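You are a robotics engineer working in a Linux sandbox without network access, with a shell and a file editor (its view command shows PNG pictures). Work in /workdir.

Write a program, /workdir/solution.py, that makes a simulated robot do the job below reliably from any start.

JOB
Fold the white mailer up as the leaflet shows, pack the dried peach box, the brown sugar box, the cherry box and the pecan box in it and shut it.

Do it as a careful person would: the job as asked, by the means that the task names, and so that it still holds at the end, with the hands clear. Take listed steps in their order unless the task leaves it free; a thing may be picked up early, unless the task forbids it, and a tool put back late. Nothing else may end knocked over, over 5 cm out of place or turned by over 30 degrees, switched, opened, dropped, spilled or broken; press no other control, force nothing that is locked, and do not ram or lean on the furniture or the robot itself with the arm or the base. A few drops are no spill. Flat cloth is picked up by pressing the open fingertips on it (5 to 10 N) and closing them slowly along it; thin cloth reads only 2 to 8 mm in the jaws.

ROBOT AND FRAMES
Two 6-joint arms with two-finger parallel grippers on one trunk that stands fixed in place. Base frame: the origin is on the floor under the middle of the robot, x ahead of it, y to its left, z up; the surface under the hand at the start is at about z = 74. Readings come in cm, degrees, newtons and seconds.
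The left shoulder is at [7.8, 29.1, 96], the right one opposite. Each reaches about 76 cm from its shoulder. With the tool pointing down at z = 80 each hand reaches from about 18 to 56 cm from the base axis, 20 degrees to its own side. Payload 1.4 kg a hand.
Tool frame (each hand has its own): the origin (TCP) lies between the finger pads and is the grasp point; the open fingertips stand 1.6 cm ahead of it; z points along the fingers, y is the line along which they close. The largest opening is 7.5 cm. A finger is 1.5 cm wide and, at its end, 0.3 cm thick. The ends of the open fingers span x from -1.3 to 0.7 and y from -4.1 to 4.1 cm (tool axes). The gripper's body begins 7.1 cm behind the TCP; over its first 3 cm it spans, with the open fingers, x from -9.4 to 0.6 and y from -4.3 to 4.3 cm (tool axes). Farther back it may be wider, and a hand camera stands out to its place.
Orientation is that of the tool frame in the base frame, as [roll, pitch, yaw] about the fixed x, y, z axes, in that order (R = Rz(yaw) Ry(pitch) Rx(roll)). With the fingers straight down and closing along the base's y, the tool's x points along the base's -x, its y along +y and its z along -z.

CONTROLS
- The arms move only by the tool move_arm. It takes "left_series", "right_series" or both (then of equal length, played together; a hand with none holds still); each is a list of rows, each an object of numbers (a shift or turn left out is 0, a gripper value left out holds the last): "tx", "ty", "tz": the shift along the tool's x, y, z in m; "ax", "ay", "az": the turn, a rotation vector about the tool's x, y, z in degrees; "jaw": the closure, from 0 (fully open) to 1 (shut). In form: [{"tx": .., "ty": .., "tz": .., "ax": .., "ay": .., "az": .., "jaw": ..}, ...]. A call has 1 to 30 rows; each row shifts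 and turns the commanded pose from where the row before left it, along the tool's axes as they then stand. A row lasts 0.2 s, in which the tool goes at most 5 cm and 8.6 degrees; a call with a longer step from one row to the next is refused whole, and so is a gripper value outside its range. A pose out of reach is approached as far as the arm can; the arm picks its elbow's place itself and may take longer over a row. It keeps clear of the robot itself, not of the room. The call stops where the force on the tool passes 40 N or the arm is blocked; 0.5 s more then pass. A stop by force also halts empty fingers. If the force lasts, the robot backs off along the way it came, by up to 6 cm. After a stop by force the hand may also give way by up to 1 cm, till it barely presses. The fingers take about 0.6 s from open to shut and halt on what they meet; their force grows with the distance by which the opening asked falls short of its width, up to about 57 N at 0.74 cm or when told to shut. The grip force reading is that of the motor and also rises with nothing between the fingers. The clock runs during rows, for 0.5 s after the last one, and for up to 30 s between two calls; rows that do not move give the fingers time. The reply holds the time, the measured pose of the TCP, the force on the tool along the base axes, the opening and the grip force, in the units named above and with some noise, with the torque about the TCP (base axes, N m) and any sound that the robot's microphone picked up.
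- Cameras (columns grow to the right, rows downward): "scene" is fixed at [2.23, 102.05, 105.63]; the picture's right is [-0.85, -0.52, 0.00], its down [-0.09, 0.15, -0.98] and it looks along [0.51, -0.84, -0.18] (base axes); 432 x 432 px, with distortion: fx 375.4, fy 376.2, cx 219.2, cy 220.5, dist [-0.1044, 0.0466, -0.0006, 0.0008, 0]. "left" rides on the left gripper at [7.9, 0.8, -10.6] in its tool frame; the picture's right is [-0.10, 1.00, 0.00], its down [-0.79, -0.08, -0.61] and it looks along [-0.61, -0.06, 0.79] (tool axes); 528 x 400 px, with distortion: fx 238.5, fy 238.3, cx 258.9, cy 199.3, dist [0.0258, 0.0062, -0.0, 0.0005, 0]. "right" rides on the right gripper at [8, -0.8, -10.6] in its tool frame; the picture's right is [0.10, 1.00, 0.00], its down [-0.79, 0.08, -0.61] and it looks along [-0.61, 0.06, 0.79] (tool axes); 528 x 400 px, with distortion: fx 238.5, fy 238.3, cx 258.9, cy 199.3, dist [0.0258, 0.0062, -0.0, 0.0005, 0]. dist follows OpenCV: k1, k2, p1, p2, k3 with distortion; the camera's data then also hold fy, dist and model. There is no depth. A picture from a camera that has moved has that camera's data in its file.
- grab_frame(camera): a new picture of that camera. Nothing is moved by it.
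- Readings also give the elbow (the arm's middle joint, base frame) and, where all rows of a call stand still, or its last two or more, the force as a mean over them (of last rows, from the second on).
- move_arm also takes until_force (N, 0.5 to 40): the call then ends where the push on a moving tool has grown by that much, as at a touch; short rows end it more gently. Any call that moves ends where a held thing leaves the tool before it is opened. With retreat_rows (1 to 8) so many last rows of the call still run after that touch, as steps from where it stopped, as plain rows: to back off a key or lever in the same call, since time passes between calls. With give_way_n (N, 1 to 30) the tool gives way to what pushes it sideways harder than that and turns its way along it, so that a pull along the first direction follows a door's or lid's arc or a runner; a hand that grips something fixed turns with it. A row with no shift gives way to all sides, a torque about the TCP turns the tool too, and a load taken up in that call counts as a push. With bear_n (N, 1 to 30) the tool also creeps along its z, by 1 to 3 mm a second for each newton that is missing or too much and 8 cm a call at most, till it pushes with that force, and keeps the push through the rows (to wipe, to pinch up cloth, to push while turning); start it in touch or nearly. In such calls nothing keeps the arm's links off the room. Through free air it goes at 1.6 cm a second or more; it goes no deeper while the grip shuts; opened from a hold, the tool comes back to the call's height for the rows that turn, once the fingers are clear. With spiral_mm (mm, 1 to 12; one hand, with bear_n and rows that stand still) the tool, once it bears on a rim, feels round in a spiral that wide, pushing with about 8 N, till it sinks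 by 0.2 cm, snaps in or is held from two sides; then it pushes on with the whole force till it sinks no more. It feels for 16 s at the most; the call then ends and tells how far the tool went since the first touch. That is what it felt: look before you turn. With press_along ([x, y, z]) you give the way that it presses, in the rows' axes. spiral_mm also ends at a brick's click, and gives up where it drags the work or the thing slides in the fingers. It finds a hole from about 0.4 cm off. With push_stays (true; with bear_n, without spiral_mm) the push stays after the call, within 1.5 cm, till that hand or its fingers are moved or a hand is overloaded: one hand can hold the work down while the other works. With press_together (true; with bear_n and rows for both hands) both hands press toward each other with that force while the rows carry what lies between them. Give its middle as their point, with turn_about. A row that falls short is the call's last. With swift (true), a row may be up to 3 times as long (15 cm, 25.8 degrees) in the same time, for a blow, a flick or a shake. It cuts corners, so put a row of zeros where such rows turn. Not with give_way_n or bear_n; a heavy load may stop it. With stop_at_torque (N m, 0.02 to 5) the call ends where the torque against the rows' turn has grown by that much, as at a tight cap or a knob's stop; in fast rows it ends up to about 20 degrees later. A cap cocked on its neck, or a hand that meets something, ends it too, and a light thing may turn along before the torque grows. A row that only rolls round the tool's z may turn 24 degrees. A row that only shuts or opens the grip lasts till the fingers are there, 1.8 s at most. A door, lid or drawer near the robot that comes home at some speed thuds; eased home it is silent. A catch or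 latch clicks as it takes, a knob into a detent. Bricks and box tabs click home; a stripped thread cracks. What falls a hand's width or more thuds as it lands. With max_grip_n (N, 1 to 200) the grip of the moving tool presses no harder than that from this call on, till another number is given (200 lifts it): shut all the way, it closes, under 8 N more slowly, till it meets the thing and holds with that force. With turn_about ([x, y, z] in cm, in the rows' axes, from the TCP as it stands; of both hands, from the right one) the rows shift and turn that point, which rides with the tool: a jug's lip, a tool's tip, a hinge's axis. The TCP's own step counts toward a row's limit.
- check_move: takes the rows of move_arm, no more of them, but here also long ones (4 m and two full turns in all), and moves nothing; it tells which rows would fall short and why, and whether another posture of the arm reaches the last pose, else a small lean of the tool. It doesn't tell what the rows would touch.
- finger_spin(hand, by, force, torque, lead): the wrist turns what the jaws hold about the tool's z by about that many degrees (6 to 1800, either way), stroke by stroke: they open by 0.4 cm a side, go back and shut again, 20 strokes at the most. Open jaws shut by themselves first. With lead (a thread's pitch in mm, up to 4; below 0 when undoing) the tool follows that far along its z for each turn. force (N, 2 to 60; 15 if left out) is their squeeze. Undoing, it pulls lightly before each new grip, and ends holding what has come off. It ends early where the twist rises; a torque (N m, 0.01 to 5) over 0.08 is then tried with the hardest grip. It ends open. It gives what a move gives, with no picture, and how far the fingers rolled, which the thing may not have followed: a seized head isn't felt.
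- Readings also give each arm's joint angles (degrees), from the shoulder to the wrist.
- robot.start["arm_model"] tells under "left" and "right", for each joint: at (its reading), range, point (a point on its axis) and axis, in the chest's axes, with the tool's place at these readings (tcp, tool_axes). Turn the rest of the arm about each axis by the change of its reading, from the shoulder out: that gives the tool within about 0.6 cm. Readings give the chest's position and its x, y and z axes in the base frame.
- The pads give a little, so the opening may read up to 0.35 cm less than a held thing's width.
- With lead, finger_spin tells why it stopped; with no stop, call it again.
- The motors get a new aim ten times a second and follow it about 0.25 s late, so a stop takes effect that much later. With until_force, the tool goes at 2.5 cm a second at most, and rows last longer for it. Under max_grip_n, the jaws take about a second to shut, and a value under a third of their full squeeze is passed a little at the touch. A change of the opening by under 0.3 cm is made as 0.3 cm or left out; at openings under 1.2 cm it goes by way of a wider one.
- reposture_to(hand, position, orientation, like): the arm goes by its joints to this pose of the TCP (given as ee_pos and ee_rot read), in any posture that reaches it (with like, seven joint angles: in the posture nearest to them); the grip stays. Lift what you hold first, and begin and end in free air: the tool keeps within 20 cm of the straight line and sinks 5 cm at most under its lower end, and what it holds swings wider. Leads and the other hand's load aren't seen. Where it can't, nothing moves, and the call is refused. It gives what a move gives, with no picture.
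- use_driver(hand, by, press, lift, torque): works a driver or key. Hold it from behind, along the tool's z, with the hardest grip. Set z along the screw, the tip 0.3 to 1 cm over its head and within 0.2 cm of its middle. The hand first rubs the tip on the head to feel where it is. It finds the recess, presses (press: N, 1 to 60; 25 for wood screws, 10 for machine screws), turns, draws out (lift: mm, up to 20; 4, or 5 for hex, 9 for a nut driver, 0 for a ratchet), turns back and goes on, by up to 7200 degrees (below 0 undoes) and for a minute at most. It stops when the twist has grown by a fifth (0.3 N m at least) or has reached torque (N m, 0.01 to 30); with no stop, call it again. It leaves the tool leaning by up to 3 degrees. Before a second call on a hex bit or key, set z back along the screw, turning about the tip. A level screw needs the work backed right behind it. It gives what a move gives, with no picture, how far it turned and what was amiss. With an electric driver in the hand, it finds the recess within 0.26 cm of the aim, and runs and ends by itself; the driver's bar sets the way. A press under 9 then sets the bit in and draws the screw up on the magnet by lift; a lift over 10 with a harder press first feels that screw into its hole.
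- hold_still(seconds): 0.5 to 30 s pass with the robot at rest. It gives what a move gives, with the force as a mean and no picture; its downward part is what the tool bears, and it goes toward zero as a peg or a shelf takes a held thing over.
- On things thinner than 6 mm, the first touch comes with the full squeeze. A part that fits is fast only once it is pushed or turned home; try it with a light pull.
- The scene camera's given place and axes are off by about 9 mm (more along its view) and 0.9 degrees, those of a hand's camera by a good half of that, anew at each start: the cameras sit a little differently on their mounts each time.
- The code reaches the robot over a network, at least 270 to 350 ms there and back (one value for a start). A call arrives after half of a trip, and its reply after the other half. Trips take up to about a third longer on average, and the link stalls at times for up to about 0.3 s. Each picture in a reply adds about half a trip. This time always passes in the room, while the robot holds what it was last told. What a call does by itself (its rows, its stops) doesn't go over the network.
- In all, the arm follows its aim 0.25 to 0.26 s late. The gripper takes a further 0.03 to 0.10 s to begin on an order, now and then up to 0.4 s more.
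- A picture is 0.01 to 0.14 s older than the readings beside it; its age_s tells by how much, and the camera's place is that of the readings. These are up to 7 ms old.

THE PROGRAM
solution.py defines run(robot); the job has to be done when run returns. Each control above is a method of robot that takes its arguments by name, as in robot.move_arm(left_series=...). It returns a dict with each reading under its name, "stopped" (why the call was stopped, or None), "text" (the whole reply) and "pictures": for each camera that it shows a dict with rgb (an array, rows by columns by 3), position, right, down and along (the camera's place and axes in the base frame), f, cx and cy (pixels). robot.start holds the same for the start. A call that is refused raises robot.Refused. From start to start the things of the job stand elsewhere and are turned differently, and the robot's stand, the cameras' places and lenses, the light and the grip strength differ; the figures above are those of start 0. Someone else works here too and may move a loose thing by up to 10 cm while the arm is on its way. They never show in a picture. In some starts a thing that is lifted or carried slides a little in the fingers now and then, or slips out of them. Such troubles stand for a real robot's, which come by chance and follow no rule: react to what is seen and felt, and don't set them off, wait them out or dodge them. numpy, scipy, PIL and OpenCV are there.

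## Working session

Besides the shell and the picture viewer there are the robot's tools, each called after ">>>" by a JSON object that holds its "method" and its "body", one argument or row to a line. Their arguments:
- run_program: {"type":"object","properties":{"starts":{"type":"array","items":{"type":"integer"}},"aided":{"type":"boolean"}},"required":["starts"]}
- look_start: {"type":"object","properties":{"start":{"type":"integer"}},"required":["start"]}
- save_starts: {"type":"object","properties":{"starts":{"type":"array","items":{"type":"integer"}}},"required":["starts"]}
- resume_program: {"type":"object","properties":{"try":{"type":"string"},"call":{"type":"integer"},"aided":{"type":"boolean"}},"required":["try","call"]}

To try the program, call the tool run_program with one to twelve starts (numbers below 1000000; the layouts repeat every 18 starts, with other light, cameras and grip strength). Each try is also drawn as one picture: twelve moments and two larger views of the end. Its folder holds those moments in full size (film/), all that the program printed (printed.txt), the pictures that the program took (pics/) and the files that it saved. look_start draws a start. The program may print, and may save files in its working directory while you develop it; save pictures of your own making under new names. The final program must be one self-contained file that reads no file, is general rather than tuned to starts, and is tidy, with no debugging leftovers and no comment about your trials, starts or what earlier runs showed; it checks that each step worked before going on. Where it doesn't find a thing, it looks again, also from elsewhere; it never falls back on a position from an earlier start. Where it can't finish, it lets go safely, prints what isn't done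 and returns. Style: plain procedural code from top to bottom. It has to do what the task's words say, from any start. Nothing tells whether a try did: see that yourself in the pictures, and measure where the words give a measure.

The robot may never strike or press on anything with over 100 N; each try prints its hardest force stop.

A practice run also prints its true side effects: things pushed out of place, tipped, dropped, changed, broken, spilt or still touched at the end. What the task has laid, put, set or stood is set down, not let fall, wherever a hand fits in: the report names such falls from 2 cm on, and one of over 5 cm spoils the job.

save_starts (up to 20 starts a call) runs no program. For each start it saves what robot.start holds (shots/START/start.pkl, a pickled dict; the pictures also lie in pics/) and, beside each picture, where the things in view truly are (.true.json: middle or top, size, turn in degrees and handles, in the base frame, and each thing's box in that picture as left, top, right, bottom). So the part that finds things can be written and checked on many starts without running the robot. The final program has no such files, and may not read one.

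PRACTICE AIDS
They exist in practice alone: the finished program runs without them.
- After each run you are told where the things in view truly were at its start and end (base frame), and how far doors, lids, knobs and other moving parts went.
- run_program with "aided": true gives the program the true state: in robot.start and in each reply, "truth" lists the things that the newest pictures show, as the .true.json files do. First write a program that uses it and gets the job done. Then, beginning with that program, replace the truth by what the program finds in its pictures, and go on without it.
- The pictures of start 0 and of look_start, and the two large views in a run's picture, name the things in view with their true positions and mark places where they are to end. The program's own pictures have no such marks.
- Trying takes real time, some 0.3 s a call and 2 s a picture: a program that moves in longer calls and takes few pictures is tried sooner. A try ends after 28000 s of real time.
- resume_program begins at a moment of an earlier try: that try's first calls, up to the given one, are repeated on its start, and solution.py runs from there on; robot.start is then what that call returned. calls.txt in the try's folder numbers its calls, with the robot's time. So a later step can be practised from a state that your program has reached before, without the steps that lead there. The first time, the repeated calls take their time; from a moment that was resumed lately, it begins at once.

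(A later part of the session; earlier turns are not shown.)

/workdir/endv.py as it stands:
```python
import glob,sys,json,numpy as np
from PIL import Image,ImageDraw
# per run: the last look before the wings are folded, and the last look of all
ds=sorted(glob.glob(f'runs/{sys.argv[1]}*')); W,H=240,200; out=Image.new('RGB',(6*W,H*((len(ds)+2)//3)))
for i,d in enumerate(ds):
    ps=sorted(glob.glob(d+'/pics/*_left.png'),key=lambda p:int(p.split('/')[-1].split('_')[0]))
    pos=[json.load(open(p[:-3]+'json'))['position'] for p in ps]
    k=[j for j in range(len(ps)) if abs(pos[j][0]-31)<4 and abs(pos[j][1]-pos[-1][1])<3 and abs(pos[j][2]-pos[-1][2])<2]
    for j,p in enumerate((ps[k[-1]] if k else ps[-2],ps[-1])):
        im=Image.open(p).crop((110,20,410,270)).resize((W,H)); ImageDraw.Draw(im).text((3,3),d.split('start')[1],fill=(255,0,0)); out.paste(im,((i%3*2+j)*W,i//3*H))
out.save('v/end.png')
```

```bash
cd /workdir && md5sum solution.py old/solution_107.py && export OMP_NUM_THREADS=1 && python3 endv.py 107; ls src; wc -l src/*.py solution.py; cat final.sh; ls runs | tail -30
```

```text
eb48e52125d966ce1e2d294ac2dddacb  solution.py
eb48e52125d966ce1e2d294ac2dddacb  old/solution_107.py
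a_base.py
b_motion.py
c_mailer.py
d_calib.py
dev.py
e_goods.py
f_handling.py
g_look.py
h_walls.py
i_pack.py
j_lid.py
k_job.py
   184 src/a_base.py
   209 src/b_motion.py
    98 src/c_mailer.py
   234 src/d_calib.py
    77 src/dev.py
    89 src/e_goods.py
   173 src/f_handling.py
   196 src/g_look.py
   352 src/h_walls.py
    38 src/i_pack.py
   183 src/j_lid.py
    90 src/k_job.py
  1803 solution.py
  3726 total
cat src/[a-z]_*.py | grep -v '#D$' | python3 -c "import sys; print(sys.stdin.read().rstrip())" > solution.py
python3 -m py_compile solution.py && wc solution.py; awk 'length>130 {print NR": "length}' solution.py | paste -s; python3 -m pyflakes solution.py 2>&1 | head
grep -nE "note\(|dev_|DEV|snap\(|fmt\(|traceback|open\(" solution.py
104_start44
104_start49
104_start51
104_start52
104_start59
105_start59
106_start59
106_start64
106_start65
106_start66
106_start67
106_start68
106_start69
106_start70
106_start71
106_start72
106_start73
106_start74
107_start75
107_start76
107_start77
107_start78
107_start79
107_start80
107_start81
107_start82
107_start83
107_start84
107_start85
107_start86
```

View /workdir/v/end.png

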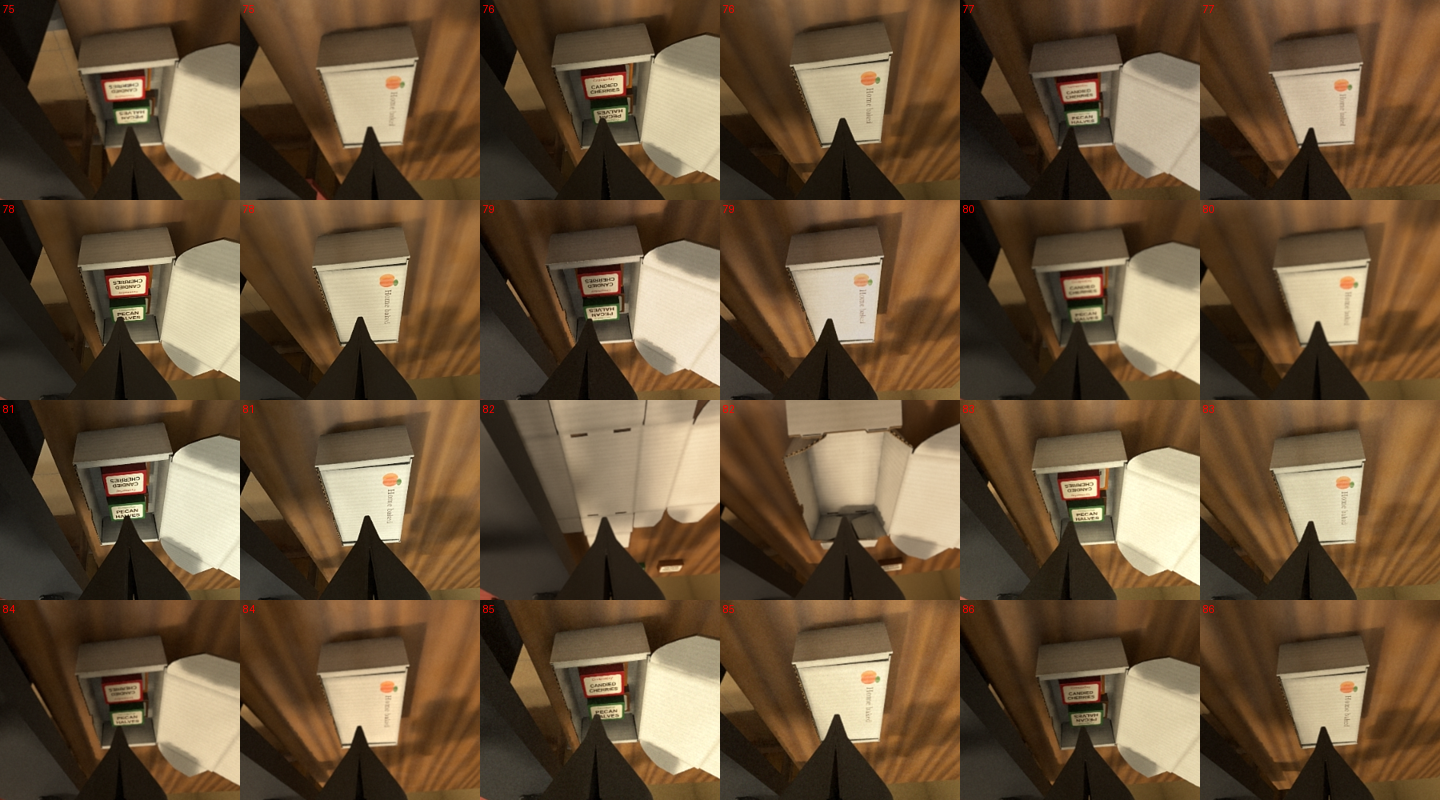

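```bash
cd /workdir && cat src/a_base.py src/b_motion.py src/c_mailer.py
```

```text
"""Folds the white mailer, packs the four boxes in it and shuts it.

The arms are soft and their readings are off, so they are first calibrated on the flat blank. After that every
step is followed by a look with both hand cameras, and is repeated if the mailer is not as it should be.
Lengths are in cm, angles in degrees, forces in N and torques in N cm. A pose is a pair (position, rotation).
"""
import re
from contextlib import suppress
from itertools import combinations, product
from types import SimpleNamespace

import cv2
import numpy as np
from scipy.ndimage import map_coordinates
from scipy.optimize import least_squares
from scipy.spatial.transform import Rotation

HANDS = ('left', 'right')
SIDE = {'left': 1, 'right': -1}
OTHER = {'left': 'right', 'right': 'left'}
TABLE = 74.0
UP = np.array([0, 0, 1.0])
DOWN = np.diag([-1.0, 1, -1])
TIP = np.array([0, 0, 1.6])
OPEN = 7.5
TRIES = 5
TRUNK, TRUNK_HEIGHTS = 15.0, (7.5, 13.5)  # how far forward the robot's own trunk reaches, and how high over the table


class Trouble(Exception):
    """A step did not go as planned and may be tried again."""


class Unfinished(Exception):
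    """The job cannot be carried on."""


# ---------------------------------------------------------------- geometry

def rot_x(angle):
    c, s = np.cos(np.radians(angle)), np.sin(np.radians(angle))
    return np.array([[1, 0, 0], [0, c, -s], [0, s, c]])


def rot_y(angle):
    c, s = np.cos(np.radians(angle)), np.sin(np.radians(angle))
    return np.array([[c, 0, s], [0, 1, 0], [-s, 0, c]])


def rot_z(angle):
    c, s = np.cos(np.radians(angle)), np.sin(np.radians(angle))
    return np.array([[c, -s, 0], [s, c, 0], [0, 0, 1]])


def sin(angle):
    return np.sin(np.radians(angle))


def cos(angle):
    return np.cos(np.radians(angle))


def norm(vectors):
    return np.linalg.norm(vectors, axis=-1)


def turned(vector):
    return cv2.Rodrigues(np.radians(np.array(vector, float)))[0]


def turn_vector(rotation):
    return Rotation.from_matrix(rotation).as_rotvec(degrees=True)


def mirror(hand):
    """Motions are written for the left hand; this reflects them for the right one."""
    return np.diag([1.0, SIDE[hand], 1])


def steps_needed(start, end, shift, turn):
    angle = norm(turn_vector(start[1].T @ end[1]))
    return int(max(1, np.ceil(norm(end[0] - start[0]) / shift), np.ceil(angle / turn)))


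def between(start, end, count):
    """Evenly spaced poses after start, up to end."""
    turn = turn_vector(start[1].T @ end[1])
    return [(start[0] + (end[0] - start[0]) * t, start[1] @ turned(turn * t)) for t in np.arange(1, count + 1) / count]


def through(keys, count):
    """Interpolates a list of key values, with count steps from each to the next."""
    return [step for a, b in zip(keys, keys[1:]) for step in np.linspace(a, b, count + 1)[1:]]


# ---------------------------------------------------------------- the arms

UPPER_ARM, FOREARM, ELBOW_BEND, WRIST, HAND, CRANK = 26.4, 25.224, 13.76, 7.39, 16.64, 4.40
LIMITS = np.array([[-148, 173], [-88, 118], [28, 175], [-88, 88], [12, 168], [-118, 118]], float)
STIFFNESS = np.array([80, 80, 80, 10, 10, 10.0])  # of the joints, N m per radian
FRICTION = np.array([.32, 1.15, .87, .82, .8, .75])  # of the joints, as an angle

# What the readings miss, and its spread: joint offsets (6), sag under load (4), play (6),
# shift and turn of the arm's base (3, 3), shift and turn of the hand's camera (3, 3).
USUAL_ERRORS = np.r_[0, 0, 0, 1, 0, 0, .05, .05, .5, .6, [-.08] * 6, [0] * 12]
ERROR_SPREAD = np.r_[.6, .6, .6, 1.5, 1.5, 2.5, .06, .12, .3, .3, [.05] * 6,
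                     .6, .4, .6, .4, .7, .1, .4, .4, .5, .4, .4, .4]


def shoulder(hand):
    return np.array([6, 30 * SIDE[hand], 96.0])


def skeleton(hand, joints):
    """The tool's pose, with a point on each joint's axis and that axis."""
    side, base = SIDE[hand], shoulder(hand)
    plane = rot_z(-side * joints[0])
    upper = base + plane @ [2, 0, 0]
    elbow = upper + plane @ rot_y(joints[1]) @ [0, 0, UPPER_ARM]
    wrist = elbow + plane @ rot_y(joints[1] + joints[2] - ELBOW_BEND) @ [0, 0, FOREARM]
    pitched = plane @ rot_y(joints[1] + joints[2] + joints[3])
    knuckle = wrist + pitched @ [0, 0, WRIST]
    tool = pitched @ rot_x(-side * (joints[4] - 90)) @ rot_z(-side * joints[5])
    points = np.array([base, upper, elbow, wrist, knuckle, knuckle])
    axes = np.array([-side * UP, plane[:, 1], plane[:, 1], plane[:, 1], -side * pitched[:, 0], -side * tool[:, 2]])
    return knuckle + tool @ [CRANK, 0, HAND], tool, points, axes


def forward(hand, joints):
    return skeleton(hand, joints)[:2]


def inverse(hand, pose):
    """Joint angles for a pose. Beyond the arm's reach, the elbow's angle falls below its limit."""
    side = SIDE[hand]
    knuckle = pose[0] - pose[1] @ [CRANK, 0, HAND] - shoulder(hand)
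    heading = np.degrees(np.arctan2(knuckle[1], knuckle[0]))
    tool = rot_z(-heading) @ pose[1]
    pitch = np.degrees(np.arctan2(tool[0, 2], tool[2, 2])) % 360
    rest = rot_y(-pitch) @ tool
    roll, spin = np.degrees(np.arctan2([-rest[1, 2], -rest[0, 1]], [rest[2, 2], rest[0, 0]]))
    out, up = norm(knuckle[:2]) - 2 - WRIST * sin(pitch), knuckle[2] - WRIST * cos(pitch)
    stretch = (out ** 2 + up ** 2 - UPPER_ARM ** 2 - FOREARM ** 2) / (2 * UPPER_ARM * FOREARM)
    bend = np.degrees(np.arccos(np.clip(stretch, -1, 1)))
    lean = np.degrees(np.arctan2(out, up) - np.arctan2(FOREARM * sin(bend), UPPER_ARM + FOREARM * cos(bend)))
    elbow = bend + ELBOW_BEND - 30 * max(stretch - 1, 0)
    return np.array([-side * heading, lean, elbow, pitch - lean - elbow, 90 - side * roll, -side * spin])


def within_limits(joints, spare):
    return np.clip(joints, LIMITS[:, 0] + spare, LIMITS[:, 1] - spare)


def margin(hand, pose):
    """How far the joints stay from their limits at a pose."""
    joints = inverse(hand, pose)
    return min((joints - LIMITS[:, 0]).min(), (LIMITS[:, 1] - joints).min())


def weight_torques(hand, joints):
    _, tool, points, axes = skeleton(hand, joints)
    masses = np.array([0, 1.47, .98, .47, .4, .6])[:, None]
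    centres = np.array([points[0], *(points[1:4] + points[2:5]) / 2, *(points[4] + np.outer([3, 8], tool[:, 2]))])
    levers = np.cumsum((masses * centres)[::-1], 0)[::-1] - np.cumsum(masses[::-1], 0)[::-1] * points
    return .0981 * (levers[:, 0] * axes[:, 1] - levers[:, 1] * axes[:, 0])


def push_torques(hand, joints, push):
    """Joint torques for a force and a torque (six numbers) at the fingertips."""
    position, tool, points, axes = skeleton(hand, joints)
    return (np.cross(axes, position + tool @ TIP - points) @ push[:3] + axes @ push[3:]) / 100


def true_pose(hand, joints, sense, errors, torques):
    """Where the tool really is, for joint readings and the sense in which each joint last moved."""
    position, tool = forward(hand, joints + errors[:6] + np.r_[0, errors[6:10], 0] * torques + errors[10:16] * sense)
    tilt = turned(errors[19:22])
    return shoulder(hand) + tilt @ (position - shoulder(hand)) + errors[16:19], tilt @ tool


def true_camera(tool, mount, errors):
    return tool[0] + tool[1] @ (mount[0] + errors[22:25]), tool[1] @ turned(errors[25:28]) @ mount[1]


# ---------------------------------------------------------------- moving

ROWS = 30  # in one call, at most
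LINK = SimpleNamespace(robot=None, reply=None, heard='')
ARM = {hand: SimpleNamespace() for hand in HANDS}


def read_pose(hand):
    angles = LINK.reply[hand + '_ee_rot']
    return np.array(LINK.reply[hand + '_ee_pos'], float), Rotation.from_euler('xyz', angles, degrees=True).as_matrix()


def opening(hand):
    return LINK.reply[hand + '_width']


def camera_pose(picture):
    left, _, right = np.linalg.svd(np.array([picture['right'], picture['down'], picture['along']]).T)
    return np.array(picture['position'], float), left @ right


def connect(robot):
    LINK.robot, LINK.reply = robot, robot.start
    for hand, arm in ARM.items():
        tool, camera = read_pose(hand), camera_pose(robot.start['pictures'][hand])
        arm.mount = tool[1].T @ (camera[0] - tool[0]), tool[1].T @ camera[1]
        arm.errors = USUAL_ERRORS
        arm.white = -.27  # the tint of white card in this hand's camera
        arm.command, arm.width = tool, opening(hand)
        adopt_reading(hand)


def adopt_reading(hand):
    """Lets the next motion begin where the hand is, with no push."""
    arm = ARM[hand]
    arm.aim, arm.sense, arm.push = inverse(hand, read_pose(hand)), np.zeros(6), np.zeros(6)
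    arm.pose = loaded_pose(hand, arm.aim, arm.push)


def loaded_pose(hand, joints, push):
    arm = ARM[hand]
    joints = joints - np.r_[.05, arm.errors[6:10], .6] * push_torques(hand, joints, push)
    return true_pose(hand, joints, arm.sense, arm.errors, weight_torques(hand, joints))


def lag(hand, joints):
    """By how much friction keeps each joint short of its command. The shoulder's grows with its load."""
    sense, load = ARM[hand].sense, weight_torques(hand, joints)[1] - 6.3
    return FRICTION * sense + np.eye(6)[1] * (load * (.13 * sense[1] - .08) - .15)


def felt_force(hand):
    """The force with which the fingertips push, from how far the joints trail their commands."""
    arm, joints = ARM[hand], inverse(hand, read_pose(hand))
    trailing = inverse(hand, arm.command) - joints - lag(hand, joints)
    give = np.degrees([push_torques(hand, joints, unit) / STIFFNESS for unit in np.eye(6)[:3]])
    return np.linalg.lstsq((give / FRICTION).T, trailing / FRICTION, rcond=None)[0]


def present_pose(hand):
    push = np.r_[felt_force(hand), 0, 0, 0] * ARM[hand].push.any()
    return loaded_pose(hand, inverse(hand, read_pose(hand)), push)


def command_for(hand, pose, push):
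    """The command that brings the tool to a pose while it pushes, allowing for sag, softness and friction."""
    arm, wanted = ARM[hand], within_limits(inverse(hand, pose), 0)
    joints = wanted - arm.errors[:6]
    for _ in range(3):
        joints = joints + np.clip(wanted - inverse(hand, loaded_pose(hand, joints, push)), -8, 8)
    aim = joints + np.degrees(push_torques(hand, joints, push) / STIFFNESS)
    arm.sense = np.clip(arm.sense + (aim - arm.aim) / .1, -1, 1)
    arm.aim, arm.pose, arm.push = aim, pose, push
    dev_joints(hand, joints, pose)  #D
    return forward(hand, within_limits(aim + lag(hand, joints), .5))


def way(pose=None, width=None, push=None, pace=2.5, rows=None):
    """A waypoint. What is left out stays as it is; pace is the distance per row."""
    return SimpleNamespace(pose=pose, width=width, push=push, pace=pace, rows=rows)


def row(start, end, width):
    values = [*start[1].T @ (end[0] - start[0]) / 100, *turn_vector(start[1].T @ end[1])]
    if width is not None:
        values.append(np.clip(1 - width / OPEN, 0, 1))
    return dict(zip(('tx', 'ty', 'tz', 'ax', 'ay', 'az', 'jaw'), map(float, values)))


def rows_for(tracks):
    """The rows for one call. A track is a hand's list of (commanded pose, opening)."""
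    series = {}
    for hand, track in tracks.items():
        starts = [ARM[hand].command] + [pose for pose, _ in track]
        series[hand + '_series'] = [row(start, *step) for start, step in zip(starts, track[:ROWS])]
    return series


def subdivide(tracks):
    """Makes tracks equally long, with no step longer than a row may be."""
    length = max(map(len, tracks.values()))
    coarse = {hand: [(ARM[hand].command, 0)] + track + track[-1:] * length for hand, track in tracks.items()}
    fine = {hand: [] for hand in tracks}
    for i in range(length):
        count = max(steps_needed(track[i][0], track[i + 1][0], 4.8, 8.4) for track in coarse.values())
        for hand, track in coarse.items():
            fine[hand] += [(pose, track[i + 1][1]) for pose in between(track[i][0], track[i + 1][0], count)]
    return fine


def keep_clear(tracks):
    """Leans a wrist about the fingertips where its arm would meet the other one or the trunk; keeps joints in range."""
    for spare in range(1, 7):
        tracks = subdivide(tracks)
        verdict = LINK.robot.check_move(**rows_for(tracks))['text']
        faults = re.findall(r'(left|right) hand would fall short: row (\d+)(.*)', verdict)
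        if not faults:
            return tracks
        note('LEAN ' + verdict[:130].replace('\n', ' '))  #D
        for hand, first, cause in faults:
            away = 3 * np.array([-SIDE[hand] * ('other arm' in cause), 'body' in cause, 0])
            for i, ((position, rotation), width) in enumerate(tracks.get(hand, [])):
                leant = turned(away * min((i + 1) / int(first), 1)) @ rotation
                joints = inverse(hand, (position + (rotation - leant) @ TIP, leant))
                tracks[hand][i] = forward(hand, within_limits(joints, spare)), width
    raise Trouble(verdict)


def play(tracks, **options):
    """Plays the tracks of one or both hands together."""
    while any(tracks.values()):
        tracks = keep_clear(tracks)
        ends = {hand: tracks.get(hand, [(arm.command, None)])[-1:] for hand, arm in ARM.items()}
        LINK.reply = LINK.robot.move_arm(**rows_for(tracks), **options)
        lines = LINK.reply['text'].splitlines()
        LINK.heard += ' '.join(line for line in lines if 'heard' in line)
        reason = LINK.reply['stopped'] or ' '.join(line for line in lines if 'out of reach' in line)
        last = int(re.search(r'row (\d+)', f'{reason} row {ROWS}')[1])
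        for hand, arm in ARM.items():
            arm.command = read_pose(hand) if LINK.reply['stopped'] else tracks.get(hand, ends[hand])[:last][-1][0]
        reason and note('STOP ' + ('left' if 'left the tool' in reason else reason[:170]))  #D
        if not reason:
            tracks = {hand: track[last:] for hand, track in tracks.items()}
        elif 'left the tool' in reason:
            # Card that gives way between closing jaws ends the call too. Grips are checked by their width.
            tracks = {hand: tracks.get(hand, [])[last - 1:] or ends[hand] for hand in HANDS}
        else:
            raise Trouble(reason)


def move(plans, **options):
    """Moves each hand in plans through its list of waypoints."""
    tracks = {hand: [] for hand in plans}
    for hand, ways in plans.items():
        arm = ARM[hand]
        for goal in ways:
            end = goal.pose or arm.pose
            count = goal.rows or steps_needed(arm.pose, end, goal.pace, 5)
            pushes = through([arm.push, arm.push if goal.push is None else goal.push], count)
            arm.width = arm.width if goal.width is None else goal.width
            for pose, push in zip(between(arm.pose, end, count), pushes):
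                tracks[hand].append((command_for(hand, pose, push), arm.width))
    dev_tracks(tracks)  #D
    play(tracks, **options)


def go(hand, *ways, **options):
    move({hand: ways}, **options)


def swing(hand, goal):
    """Waypoints that lead to a goal by turning each joint evenly; for long ways through free air."""
    ends = [inverse(hand, ARM[hand].pose), inverse(hand, goal.pose)]
    count = max(steps_needed(ARM[hand].pose, goal.pose, 3, 7), int(abs(ends[1] - ends[0]).max() / 7))
    poses = [forward(hand, joints) for joints in through(ends, count)[:-1]] + [goal.pose]
    return [way(pose, goal.width, np.zeros(6), rows=1 if i < count - 1 else 2) for i, pose in enumerate(poses)]


def rise(hand, height):
    position, rotation = ARM[hand].pose
    return way((position + height * UP, rotation))


def back_off(hand, distance):
    position, rotation = ARM[hand].pose
    return way((position - distance * rotation[:, 2], rotation))


def let_go(hand, width):
    """Takes the strain out of the arm, so that it does not jump, and then opens the jaws."""
    arm, here = ARM[hand], read_pose(hand)
    poses = between(arm.command, here, steps_needed(arm.command, here, 1, 2)) + [here]
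    play({hand: [(pose, None) for pose in poses] + [(here, width)]})
    adopt_reading(hand)
    arm.width = width


def wait(seconds):
    LINK.reply = LINK.robot.hold_still(seconds=seconds)


def regain_commands():
    """After a stop the robot's commanded poses are known only roughly; this sets them outright."""
    for hand, arm in ARM.items():
        angles = Rotation.from_matrix(arm.command[1]).as_euler('xyz', degrees=True)
        LINK.reply = LINK.robot.reposture_to(hand=hand, position=arm.command[0].tolist(), orientation=angles.tolist(),
                                             like=np.insert(inverse(hand, arm.command), 2, 0).tolist())


# ---------------------------------------------------------------- the mailer
# Its frame lies in the middle of its floor, on the table, with x toward the lid and y to the left.

HALF = .14  # half the card's thickness
DEPTH, WIDTH, HEIGHT, LID, FLAP = 6.15, 9.83, 7.3, 12.0, 6.67  # depth and width count from the middle


def panel_table():
    """For each panel: the panel that it hangs on, a point and the axis of its crease, and its outline when flat."""
    def both_sides(points):
        return points + [(x, -y) for x, y in points[::-1]]

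    def both_ends(points):
        return points + [(-x, y) for x, y in points[::-1]]

    notch = [(-12.7, -.7), (-12.43, 0), (-12.7, .7)]
    flap = [(25.45, 8.27), (29.82, 8.27), (30.97, 7.96), (31.81, 7.12), (32.12, 5.97)]
    table = {'floor': (None, (0, 0), (1, 0), both_sides([(-6.15, 9.83), (6.15, 9.83)])),
             'front': ('floor', (-6.15, 0), (0, 1), both_sides([(-13.43, 1), (-13.43, 9.5), (-6.15, 9.5)]) + notch),
             'back': ('floor', (6.15, 0), (0, -1), both_sides([(6.15, 9.5), (13.45, 9.5)])),
             'lid': ('back', (13.45, 0), (0, -1), both_sides([(13.45, 8.8), (25.45, 8.8)])),
             'flap': ('lid', (25.45, 0), (0, -1), both_sides(flap))}
    ear = [(6.4, 9.5), (6.4, 14.85), (6.8, 15.22), (11.65, 15.22), (13.03, 12.75), (13.2, 9.5)]
    inner = [(5.87, 17.82), (5.6, 24.88), (4.3, 24.88), (4.2, 25.2), (2.2, 25.2), (2.1, 24.88)]
    wing = [(13.75, 8.66), (13.85, 9.8), (14.25, 10.9), (15, 12), (16, 13.05), (17.2, 14.1), (18.7, 15.11),
            (22.5, 15.11), (24.75, 8.66)]
    for side, sign in SIDE.items():
        for name, parent, outline in (('front ear', 'front', [(-x, y) for x, y in ear]),
                                      ('back ear', 'back', ear),
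                                      ('outer', 'floor', both_ends([(6.29, 9.83), (6.29, 17.13)])),
                                      ('top', side + ' outer', both_ends([(6.1, 17.13), (5.87, 17.82)])),
                                      ('inner', side + ' top', both_ends(inner)),
                                      ('wing', 'lid', wing)):
            outline = [(x, sign * y) for x, y in outline]
            table[f'{side} {name}'] = (parent, outline[0], (sign, 0), outline)
    return table


PANELS = panel_table()
MAILER = dict.fromkeys(['x', 'y', 'yaw', *PANELS], 0.0)  # where it lies, and the angle of each crease


def frame(state):
    return np.array([state['x'], state['y'], TABLE]), rot_z(state['yaw'])


def panel_poses(state):
    """Shifts and rotations that take each panel from the flat blank to where it is."""
    origin, rotation = frame(state)
    poses = {None: (origin + HALF * UP, rotation)}
    for name, (parent, crease, axis, _) in PANELS.items():
        fold = rot_x(axis[0] * state[name]) if axis[0] else rot_y(axis[1] * state[name])
        crease = np.array([*crease, 0.0])
        shift, rotation = poses[parent]
        poses[name] = shift + rotation @ (crease - fold @ crease), rotation @ fold
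    return np.array([poses[name][0] for name in PANELS]), np.array([poses[name][1] for name in PANELS])


def base_push(hand, push):
    """Turns a force, or a force and a torque, from the mailer's frame into the robot's."""
    push, axes = np.r_[push, np.zeros(6)], frame(MAILER)[1] @ mirror(hand)
    return np.r_[axes @ push[:3], SIDE[hand] * axes @ push[3:6]]


def at(hand, point, attitude, tip=TIP, push=None, **more):
    """A waypoint that puts a point of the fingers (tip) on a point in the mailer's frame.

    The attitude is the hand's turn from pointing straight down. All is written for the left hand.
    """
    origin, axes = frame(MAILER)
    axes = axes @ mirror(hand)
    rotation = axes @ attitude @ DOWN @ mirror(hand)
    position = origin + axes @ point - rotation @ mirror(hand) @ tip
    return way((position, rotation), push=None if push is None else base_push(hand, push), **more)


def press(hand, push, rows=3):
    return way(push=base_push(hand, push), rows=rows)


def where(hand, tip=TIP):
    """Where a point of the fingers is now, in the terms of at()."""
    origin, axes = frame(MAILER)
    position, rotation = present_pose(hand)
    return mirror(hand) @ axes.T @ (position + rotation @ mirror(hand) @ tip - origin)


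def leaning(pitch=0, roll=0, spin=0):
    """An attitude: the hand spun about itself, then leant out to its own side (roll) and toward the robot (pitch)."""
    return rot_y(-pitch) @ rot_x(-roll) @ rot_z(spin)


def over_table(hand, x, y, z, pitch, roll, spin, **more):
    """A waypoint in the robot's frame, written for the left hand, with z counted from the table."""
    rotation = mirror(hand) @ leaning(pitch, roll, spin) @ DOWN @ mirror(hand)
    return way((mirror(hand) @ [x, y, TABLE + z], rotation), **more)
```

```bash
cd /workdir && cat src/g_look.py src/k_job.py
```

```text
# ---------------------------------------------------------------- looking at the mailer

LOOK_POSES = [((-5, 16, 21), leaning(5, 0, -35)), ((0, 14, 21), leaning(0, 20, -90))]
RANGES = {'front': (0, 120), 'back': (0, 120), 'lid': (-90, 95), 'flap': (-10, 130), 'ear': (-90, 120),
          'outer': (0, 100), 'inner': (0, 105), 'wing': (-6, 95)}


def panel_edges():
    """A map of which panel each point of the flat blank is on, and points on the panels' edges.

    Each point comes with its panel, its outward normal and the panel whose crease it is on (0 on a cut edge).
    """
    chart, names, rows = np.full((1600, 1600), 255, np.uint8), list(PANELS), []
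    for i, (*_, outline) in enumerate(PANELS.values()):
        cv2.fillPoly(chart, [np.round(np.array(outline) * 20 + 800).astype(np.int32)], i)
    for i, (parent, _, _, outline) in enumerate(PANELS.values()):
        corners = np.c_[outline, np.zeros(len(outline))]
        sense = np.sign(cv2.contourArea(np.array(outline, np.float32), True))
        for start, end in zip(corners, np.roll(corners, -1, 0)):
            count, normal = round(norm(end - start) / 1.4), sense * np.cross(end - start, UP) / norm(end - start)
            for share in (np.arange(count) + .5) / max(count, 1):
                point = start + share * (end - start)
                beyond = int(chart[tuple(np.round((point + .08 * normal)[1::-1] * 20 + 800).astype(int))])
                joined = beyond != 255 and (names[beyond] == parent or PANELS[names[beyond]][0] == names[i])
                rows.append((point, i, normal, max(i, beyond) * joined))
    points, panel, normals, crease = map(np.array, zip(*rows))
    return SimpleNamespace(chart=chart, points=points, panel=panel, normals=normals, crease=crease)


EDGES = panel_edges()
CORNERS = [np.c_[outline, np.zeros(len(outline))] for *_, outline in PANELS.values()]


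def edge_points(poses, inset=0.0):
    shifts, rotations = (each[EDGES.panel] for each in poses)
    return shifts + np.einsum('nij,nj->ni', rotations, EDGES.points - inset * EDGES.normals)


def toward(poses, eye):
    """For each edge point, the step from the middle of the card to the face that is seen."""
    shifts, normals = poses[0], poses[1][:, :, 2]
    return (HALF * normals * np.sign(((eye - shifts) * normals).sum(1, keepdims=True)))[EDGES.panel]


def visible_edges(views, state):
    """For each picture: the pixels of the edge points, the outward directions there and how well each should show."""
    poses = shifts, rotations = panel_poses(state)
    points, inside = edge_points(poses), edge_points(poses, .25)
    along = np.cross(points - inside, rotations[EDGES.panel, :, 2])
    flat = ((inside - shifts[:, None]) @ rotations).astype(np.float32)
    sharpness = np.array([1] + [min(abs(state[name]) / 50, 1) for name in PANELS][1:])[EDGES.crease]
    for view in views:
        eye = ((view.camera[0] - shifts[:, None]) @ rotations).astype(np.float32)
        panel, point = np.nonzero(flat[..., 2] * np.sign(eye[..., 2]) < -.05)
        start, end = eye[panel, 0], flat[panel, point]
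        cells = np.clip((start + (end - start) * start[:, 2:] / (start - end)[:, 2:]) * 20 + 800.5, 0, 1599).astype(int)
        weights = sharpness.copy()
        weights[point[EDGES.chart[cells[:, 1], cells[:, 0]] == panel]] = 0
        on_face = np.array([points, inside, points + along]) + toward(poses, view.camera[0])
        pixels, inward, onward = project(view, on_face)
        across = (onward - pixels)[:, ::-1] * [1, -1]
        length = norm(across) + 1e-9
        yield pixels, across * (np.sign(((pixels - inward) * across).sum(1)) / length)[:, None], weights * length


def gather_evidence(view):
    """Works out where a picture speaks for card, and where for an edge of it in each of eight directions."""
    def reach(height):
        return on_level(view, np.c_[columns.ravel(), lines.ravel()], height)[:, 0].reshape(lines.shape)

    lines, columns = np.indices(view.free.shape)
    view.free = view.free * (np.minimum(*map(reach, TRUNK_HEIGHTS)) > TRUNK + .5)
    bright = np.clip(view.rgb[..., 0] / np.percentile(view.rgb[..., 0], 98) * 10 - 1.6, 0, 1)
    # Upright card takes on some of the table's colour.
    card = np.clip((view.tint - ARM[view.hand].white + .4) / .16, -1, bright) * view.free
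    # Other white things stand beyond the part of the table that is worked on.
    view.area = np.minimum(card, np.where((reach(0) > 5) & (reach(0) < 59), 1, .25))[::2, ::2].astype(np.float32)
    slope = np.gradient(np.log(view.rgb[..., 2] + 15))
    near_card = cv2.dilate((card > 0).astype(np.float32), np.ones((7, 7)))
    view.edges = []
    for angle in np.arange(8) * 22.5:
        step = abs(slope[1] * cos(angle) + slope[0] * sin(angle))
        edge = np.clip(step / .06 - .15, 0, 1) * (step / (np.hypot(*slope) + 1e-6)) ** 6 * near_card
        edge = cv2.GaussianBlur(cv2.dilate(edge.astype(np.float32), np.ones((3, 3))), (0, 0), 1.2)
        view.edges.append((edge - .3) * view.free)
    view.edges = np.array(view.edges)


def agreement(views, state):
    """How well the mailer in a state covers the card in the pictures, and how well its edges lie on theirs."""
    corners = np.concatenate([shift + each @ rotation.T for each, shift, rotation in zip(CORNERS, *panel_poses(state))])
    ends, total = np.cumsum([len(each) for each in CORNERS]), 0
    for view, (pixels, across, weights) in zip(views, visible_edges(views, state)):
        covered, outline = np.zeros(view.area.shape, np.uint8), (project(view, corners) * 4).astype(np.int32)
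        for each, end in zip(CORNERS, ends):
            cv2.fillConvexPoly(covered, outline[end - len(each):end], 1, shift=3)
        column, line = np.clip(pixels + .5, 0, np.array(view.free.shape[::-1]) - 1).astype(int).T
        direction = np.round(np.arctan2(across[:, 1], across[:, 0]) * 8 / np.pi).astype(int) % 8
        total += view.edges[direction, line, column] @ weights + .1 * (view.area * covered).sum()
    return total


def search_state(views, state, expected):
    """Improves a state by trying other places, and other angles for each crease."""
    def merit(trial):
        return agreement(views, trial) - 8 * sum(min(abs(trial[name] - expected[name]) / 25, 1) for name in PANELS)

    def changed(change, amount):
        return {**state, **{key: state[key] + amount * share for key, share in change.items()}}

    for step in (4, 2, 1, .4):
        for change in ({'x': 1}, {'y': 1}, {'yaw': 3}):
            state = max((changed(change, step * amount) for amount in (0, -1, 1)), key=merit)
    for name, (parent, *_) in PANELS.items():
        kind = name.split()[-1]
        if kind in RANGES:
            coupled = {'inner': [{name: 1, parent: 1}], 'back': [{name: 1}, {name: 1, 'lid': -1}]}
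            for change in coupled.get(kind, [{name: 1}]):
                for amounts in (np.arange(*RANGES[kind], 12 / len(change)) - state[name], (-4, 4)):
                    state = max((changed(change, amount) for amount in (0, *amounts)), key=merit)
    return state


def refine_state(views, state, cameras):
    """Fits a state, and small errors in the cameras' places, to the nearest edges in the pictures."""
    def unpack(x):
        errors = x[len(state):].reshape(-1, 6)
        return (dict(zip(state, start + x[:len(state)] * spread)),
                [(camera[0] + .15 * error[:3], turned(.4 * error[3:]) @ camera[1])
                 for camera, error in zip(cameras, errors)])

    def misses(x):
        trial, moved = unpack(x)
        poses = panel_poses(trial)
        points, rows = edge_points(poses), []
        for view, camera, (good, pixels, across) in zip(views, moved, found):
            miss = ((project(view, (points + toward(poses, view.camera[0]))[good], camera) - pixels) * across).sum(1)
            rows.append(.7 * np.sign(miss) * np.sqrt(np.log1p((3 * miss / span) ** 2)))
        return np.concatenate([x, *rows])

    start = np.array(list(state.values()))
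    spread = np.array([{'x': 2, 'y': 2, 'floor': 0}.get(key, 6) for key in state])
    x = np.zeros(len(state) + 6 * len(views))
    for span in (6, 4, 2.5):
        found, offsets = [], np.arange(-span, span + .01, .25)
        for view, (pixels, across, weights) in zip(views, visible_edges(views, state)):
            lines = pixels[:, None] + offsets[:, None] * across[:, None]
            inner, outer = (sample(view.rgb[..., 2], lines + sign * across[:, None]) for sign in (-1, 1))
            drop = (inner - outer) / (inner.max(1, keepdims=True) + 15)
            strength = np.maximum(drop, -.5 * drop) * (1 - .5 * (offsets / span) ** 2)
            offset = offsets[strength.argmax(1)]
            good = (weights > .6) & (strength.max(1) > .04) & (abs(offset) < span) & (sample(view.free, pixels) > .9)
            found.append((good, (pixels + offset[:, None] * across)[good], across[good]))
        x = least_squares(misses, x, max_nfev=6).x
        state, moved = unpack(x)
        for view, camera in zip(views, moved):
            view.camera = camera
    return state


def fit_mailer(views, expected):
    """The state of the mailer that the pictures show, beginning from what is expected or from what was before."""
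    cameras, expected = [view.camera for view in views], {**MAILER, **expected}
    for view in views:
        gather_evidence(view)
    state = max((expected, MAILER), key=lambda trial: agreement(views, trial))
    for _ in range(5):
        before = agreement(views, state)
        state = refine_state(views, search_state(views, state, expected), cameras)
        if agreement(views, state) < before + 25:
            break
    return state


def withdraw():
    """Lifts both hands clear of the mailer, and out to their own sides."""
    plans = {}
    for hand in HANDS:
        position, rotation = ARM[hand].pose
        above = np.array([*position[:2], max(position[2], TABLE + 17)])
        aside = SIDE[hand] * max(15 - SIDE[hand] * (position[1] - MAILER['y']), 0)
        plans[hand] = [press(hand, 0, 1), way((above, rotation)), way((above + [0, aside, 0], rotation))]
    move(plans, max_grip_n=200)


def look(expected=None):
    """Finds out how the mailer lies and how far each crease is folded."""
    withdraw()
    views = []
    for pose in LOOK_POSES:
        move({hand: swing(hand, at(hand, *pose, width=0)) + [way(rows=1)] for hand in HANDS})
        views += [photograph(hand) for hand in HANDS]
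    MAILER.update(fit_mailer(views, expected or {}))
    dev_look(expected or {})  #D


# ---------------------------------------------------------------- the job

def free_hands():
    """Sets down a box that is still held, lets go of everything and takes the hands clear."""
    for hand, arm in ARM.items():
        let_go(hand, arm.width)
        for _ in range(20):
            if arm.width == 0 and opening(hand) > 4 and where(hand)[2] > GRIP_HEIGHT + .3 and felt_force(hand)[2] > -4:
                go(hand, rise(hand, -.7))
        let_go(hand, min(opening(hand) + 2.5, OPEN) if opening(hand) > .08 else 0)
    for hand in HANDS:
        with suppress(Trouble):
            go(hand, back_off(hand, 3))
    withdraw()
    with suppress(LINK.robot.Refused):
        regain_commands()


def achieve(goal, is_done, step, *arguments, look_again=look):
    """Repeats a step until what is seen shows that it has worked."""
    for _ in range(TRIES):
        if is_done(*arguments):
            return
        try:
            step(*arguments)
            require(is_done(*arguments), 'the pictures show that it has not worked')
        except (Trouble, LINK.robot.Refused) as trouble:
            print(f'While trying to {goal}: {trouble}')
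            note(f'TROUBLE {trouble}'[:70] + ' ' + '>'.join(f'{x.name}:{x.lineno}' for x in traceback.extract_tb(trouble.__traceback__)[1:4]))  #D
            free_hands()
            look_again()
    if not is_done(*arguments):
        raise Unfinished(f'failed to {goal}')


def set_boxes_aside():
    PLACES.clear()
    achieve('find the boxes', lambda: len(PLACES) == len(GOODS), lambda: survey(GOODS), look_again=stand_aside)
    # The second round is for a box that a later look has shown to be in the way again.
    for name in 2 * sorted(GOODS, key=lambda each: PLACES[each][0]):
        achieve(f'set the {name} aside', is_parked, park, name, look_again=lambda: survey(GOODS))


def make_room():
    achieve('find the flat mailer', lambda: MAILER['x'] > 0, calibrate, look_again=stand_aside)
    set_boxes_aside()
    snap('parked')  #D


def fold_mailer():
    def look_around():
        set_boxes_aside()
        look()

    steps = [('raise the back wall', back_wall_is_up, raise_back_wall),
             ('raise the front wall', front_wall_is_up, raise_front_wall)]
    for hand in HANDS:
        steps += [(f'fold the {hand} ears in', ears_are_in, fold_ears, hand),
                  (f'lock the {hand} wall', wall_is_locked, roll_side_wall, hand)]
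    for step in steps:
        achieve(*step, look_again=look_around)


def pack_boxes():
    for i, name in enumerate(GOODS):
        achieve(f'pack the {name}', is_packed, pack, name, look_again=lambda: (look(), survey(list(GOODS)[i:])))


def shut_mailer():
    achieve('fold the wings in', wings_are_in, fold_wings)
    achieve('crease the flap', lambda: MAILER['flap'] > 17, crease_flap)
    achieve('tuck the flap in', flap_is_in, tuck_flap)
    achieve('press the lid shut', lid_is_shut, press_lid)


def run(robot):
    connect(robot)
    stages = [('clear the room for folding', make_room), ('fold the mailer', fold_mailer),
              ('pack the boxes', pack_boxes), ('shut the mailer', shut_mailer)]
    for i, (_, stage) in enumerate(stages):
        try:
            stage()
        except (Unfinished, Trouble, robot.Refused) as reason:
            print(f'Stopped: {reason}. Not done: ' + ', '.join(goal for goal, _ in stages[i:]) + '.')
            note(f'UNFINISHED {reason}')  #D
            with suppress(Trouble, robot.Refused):
                free_hands()
            return
    print('The mailer is folded, packed and shut.')
    note('DONE')  #D
```

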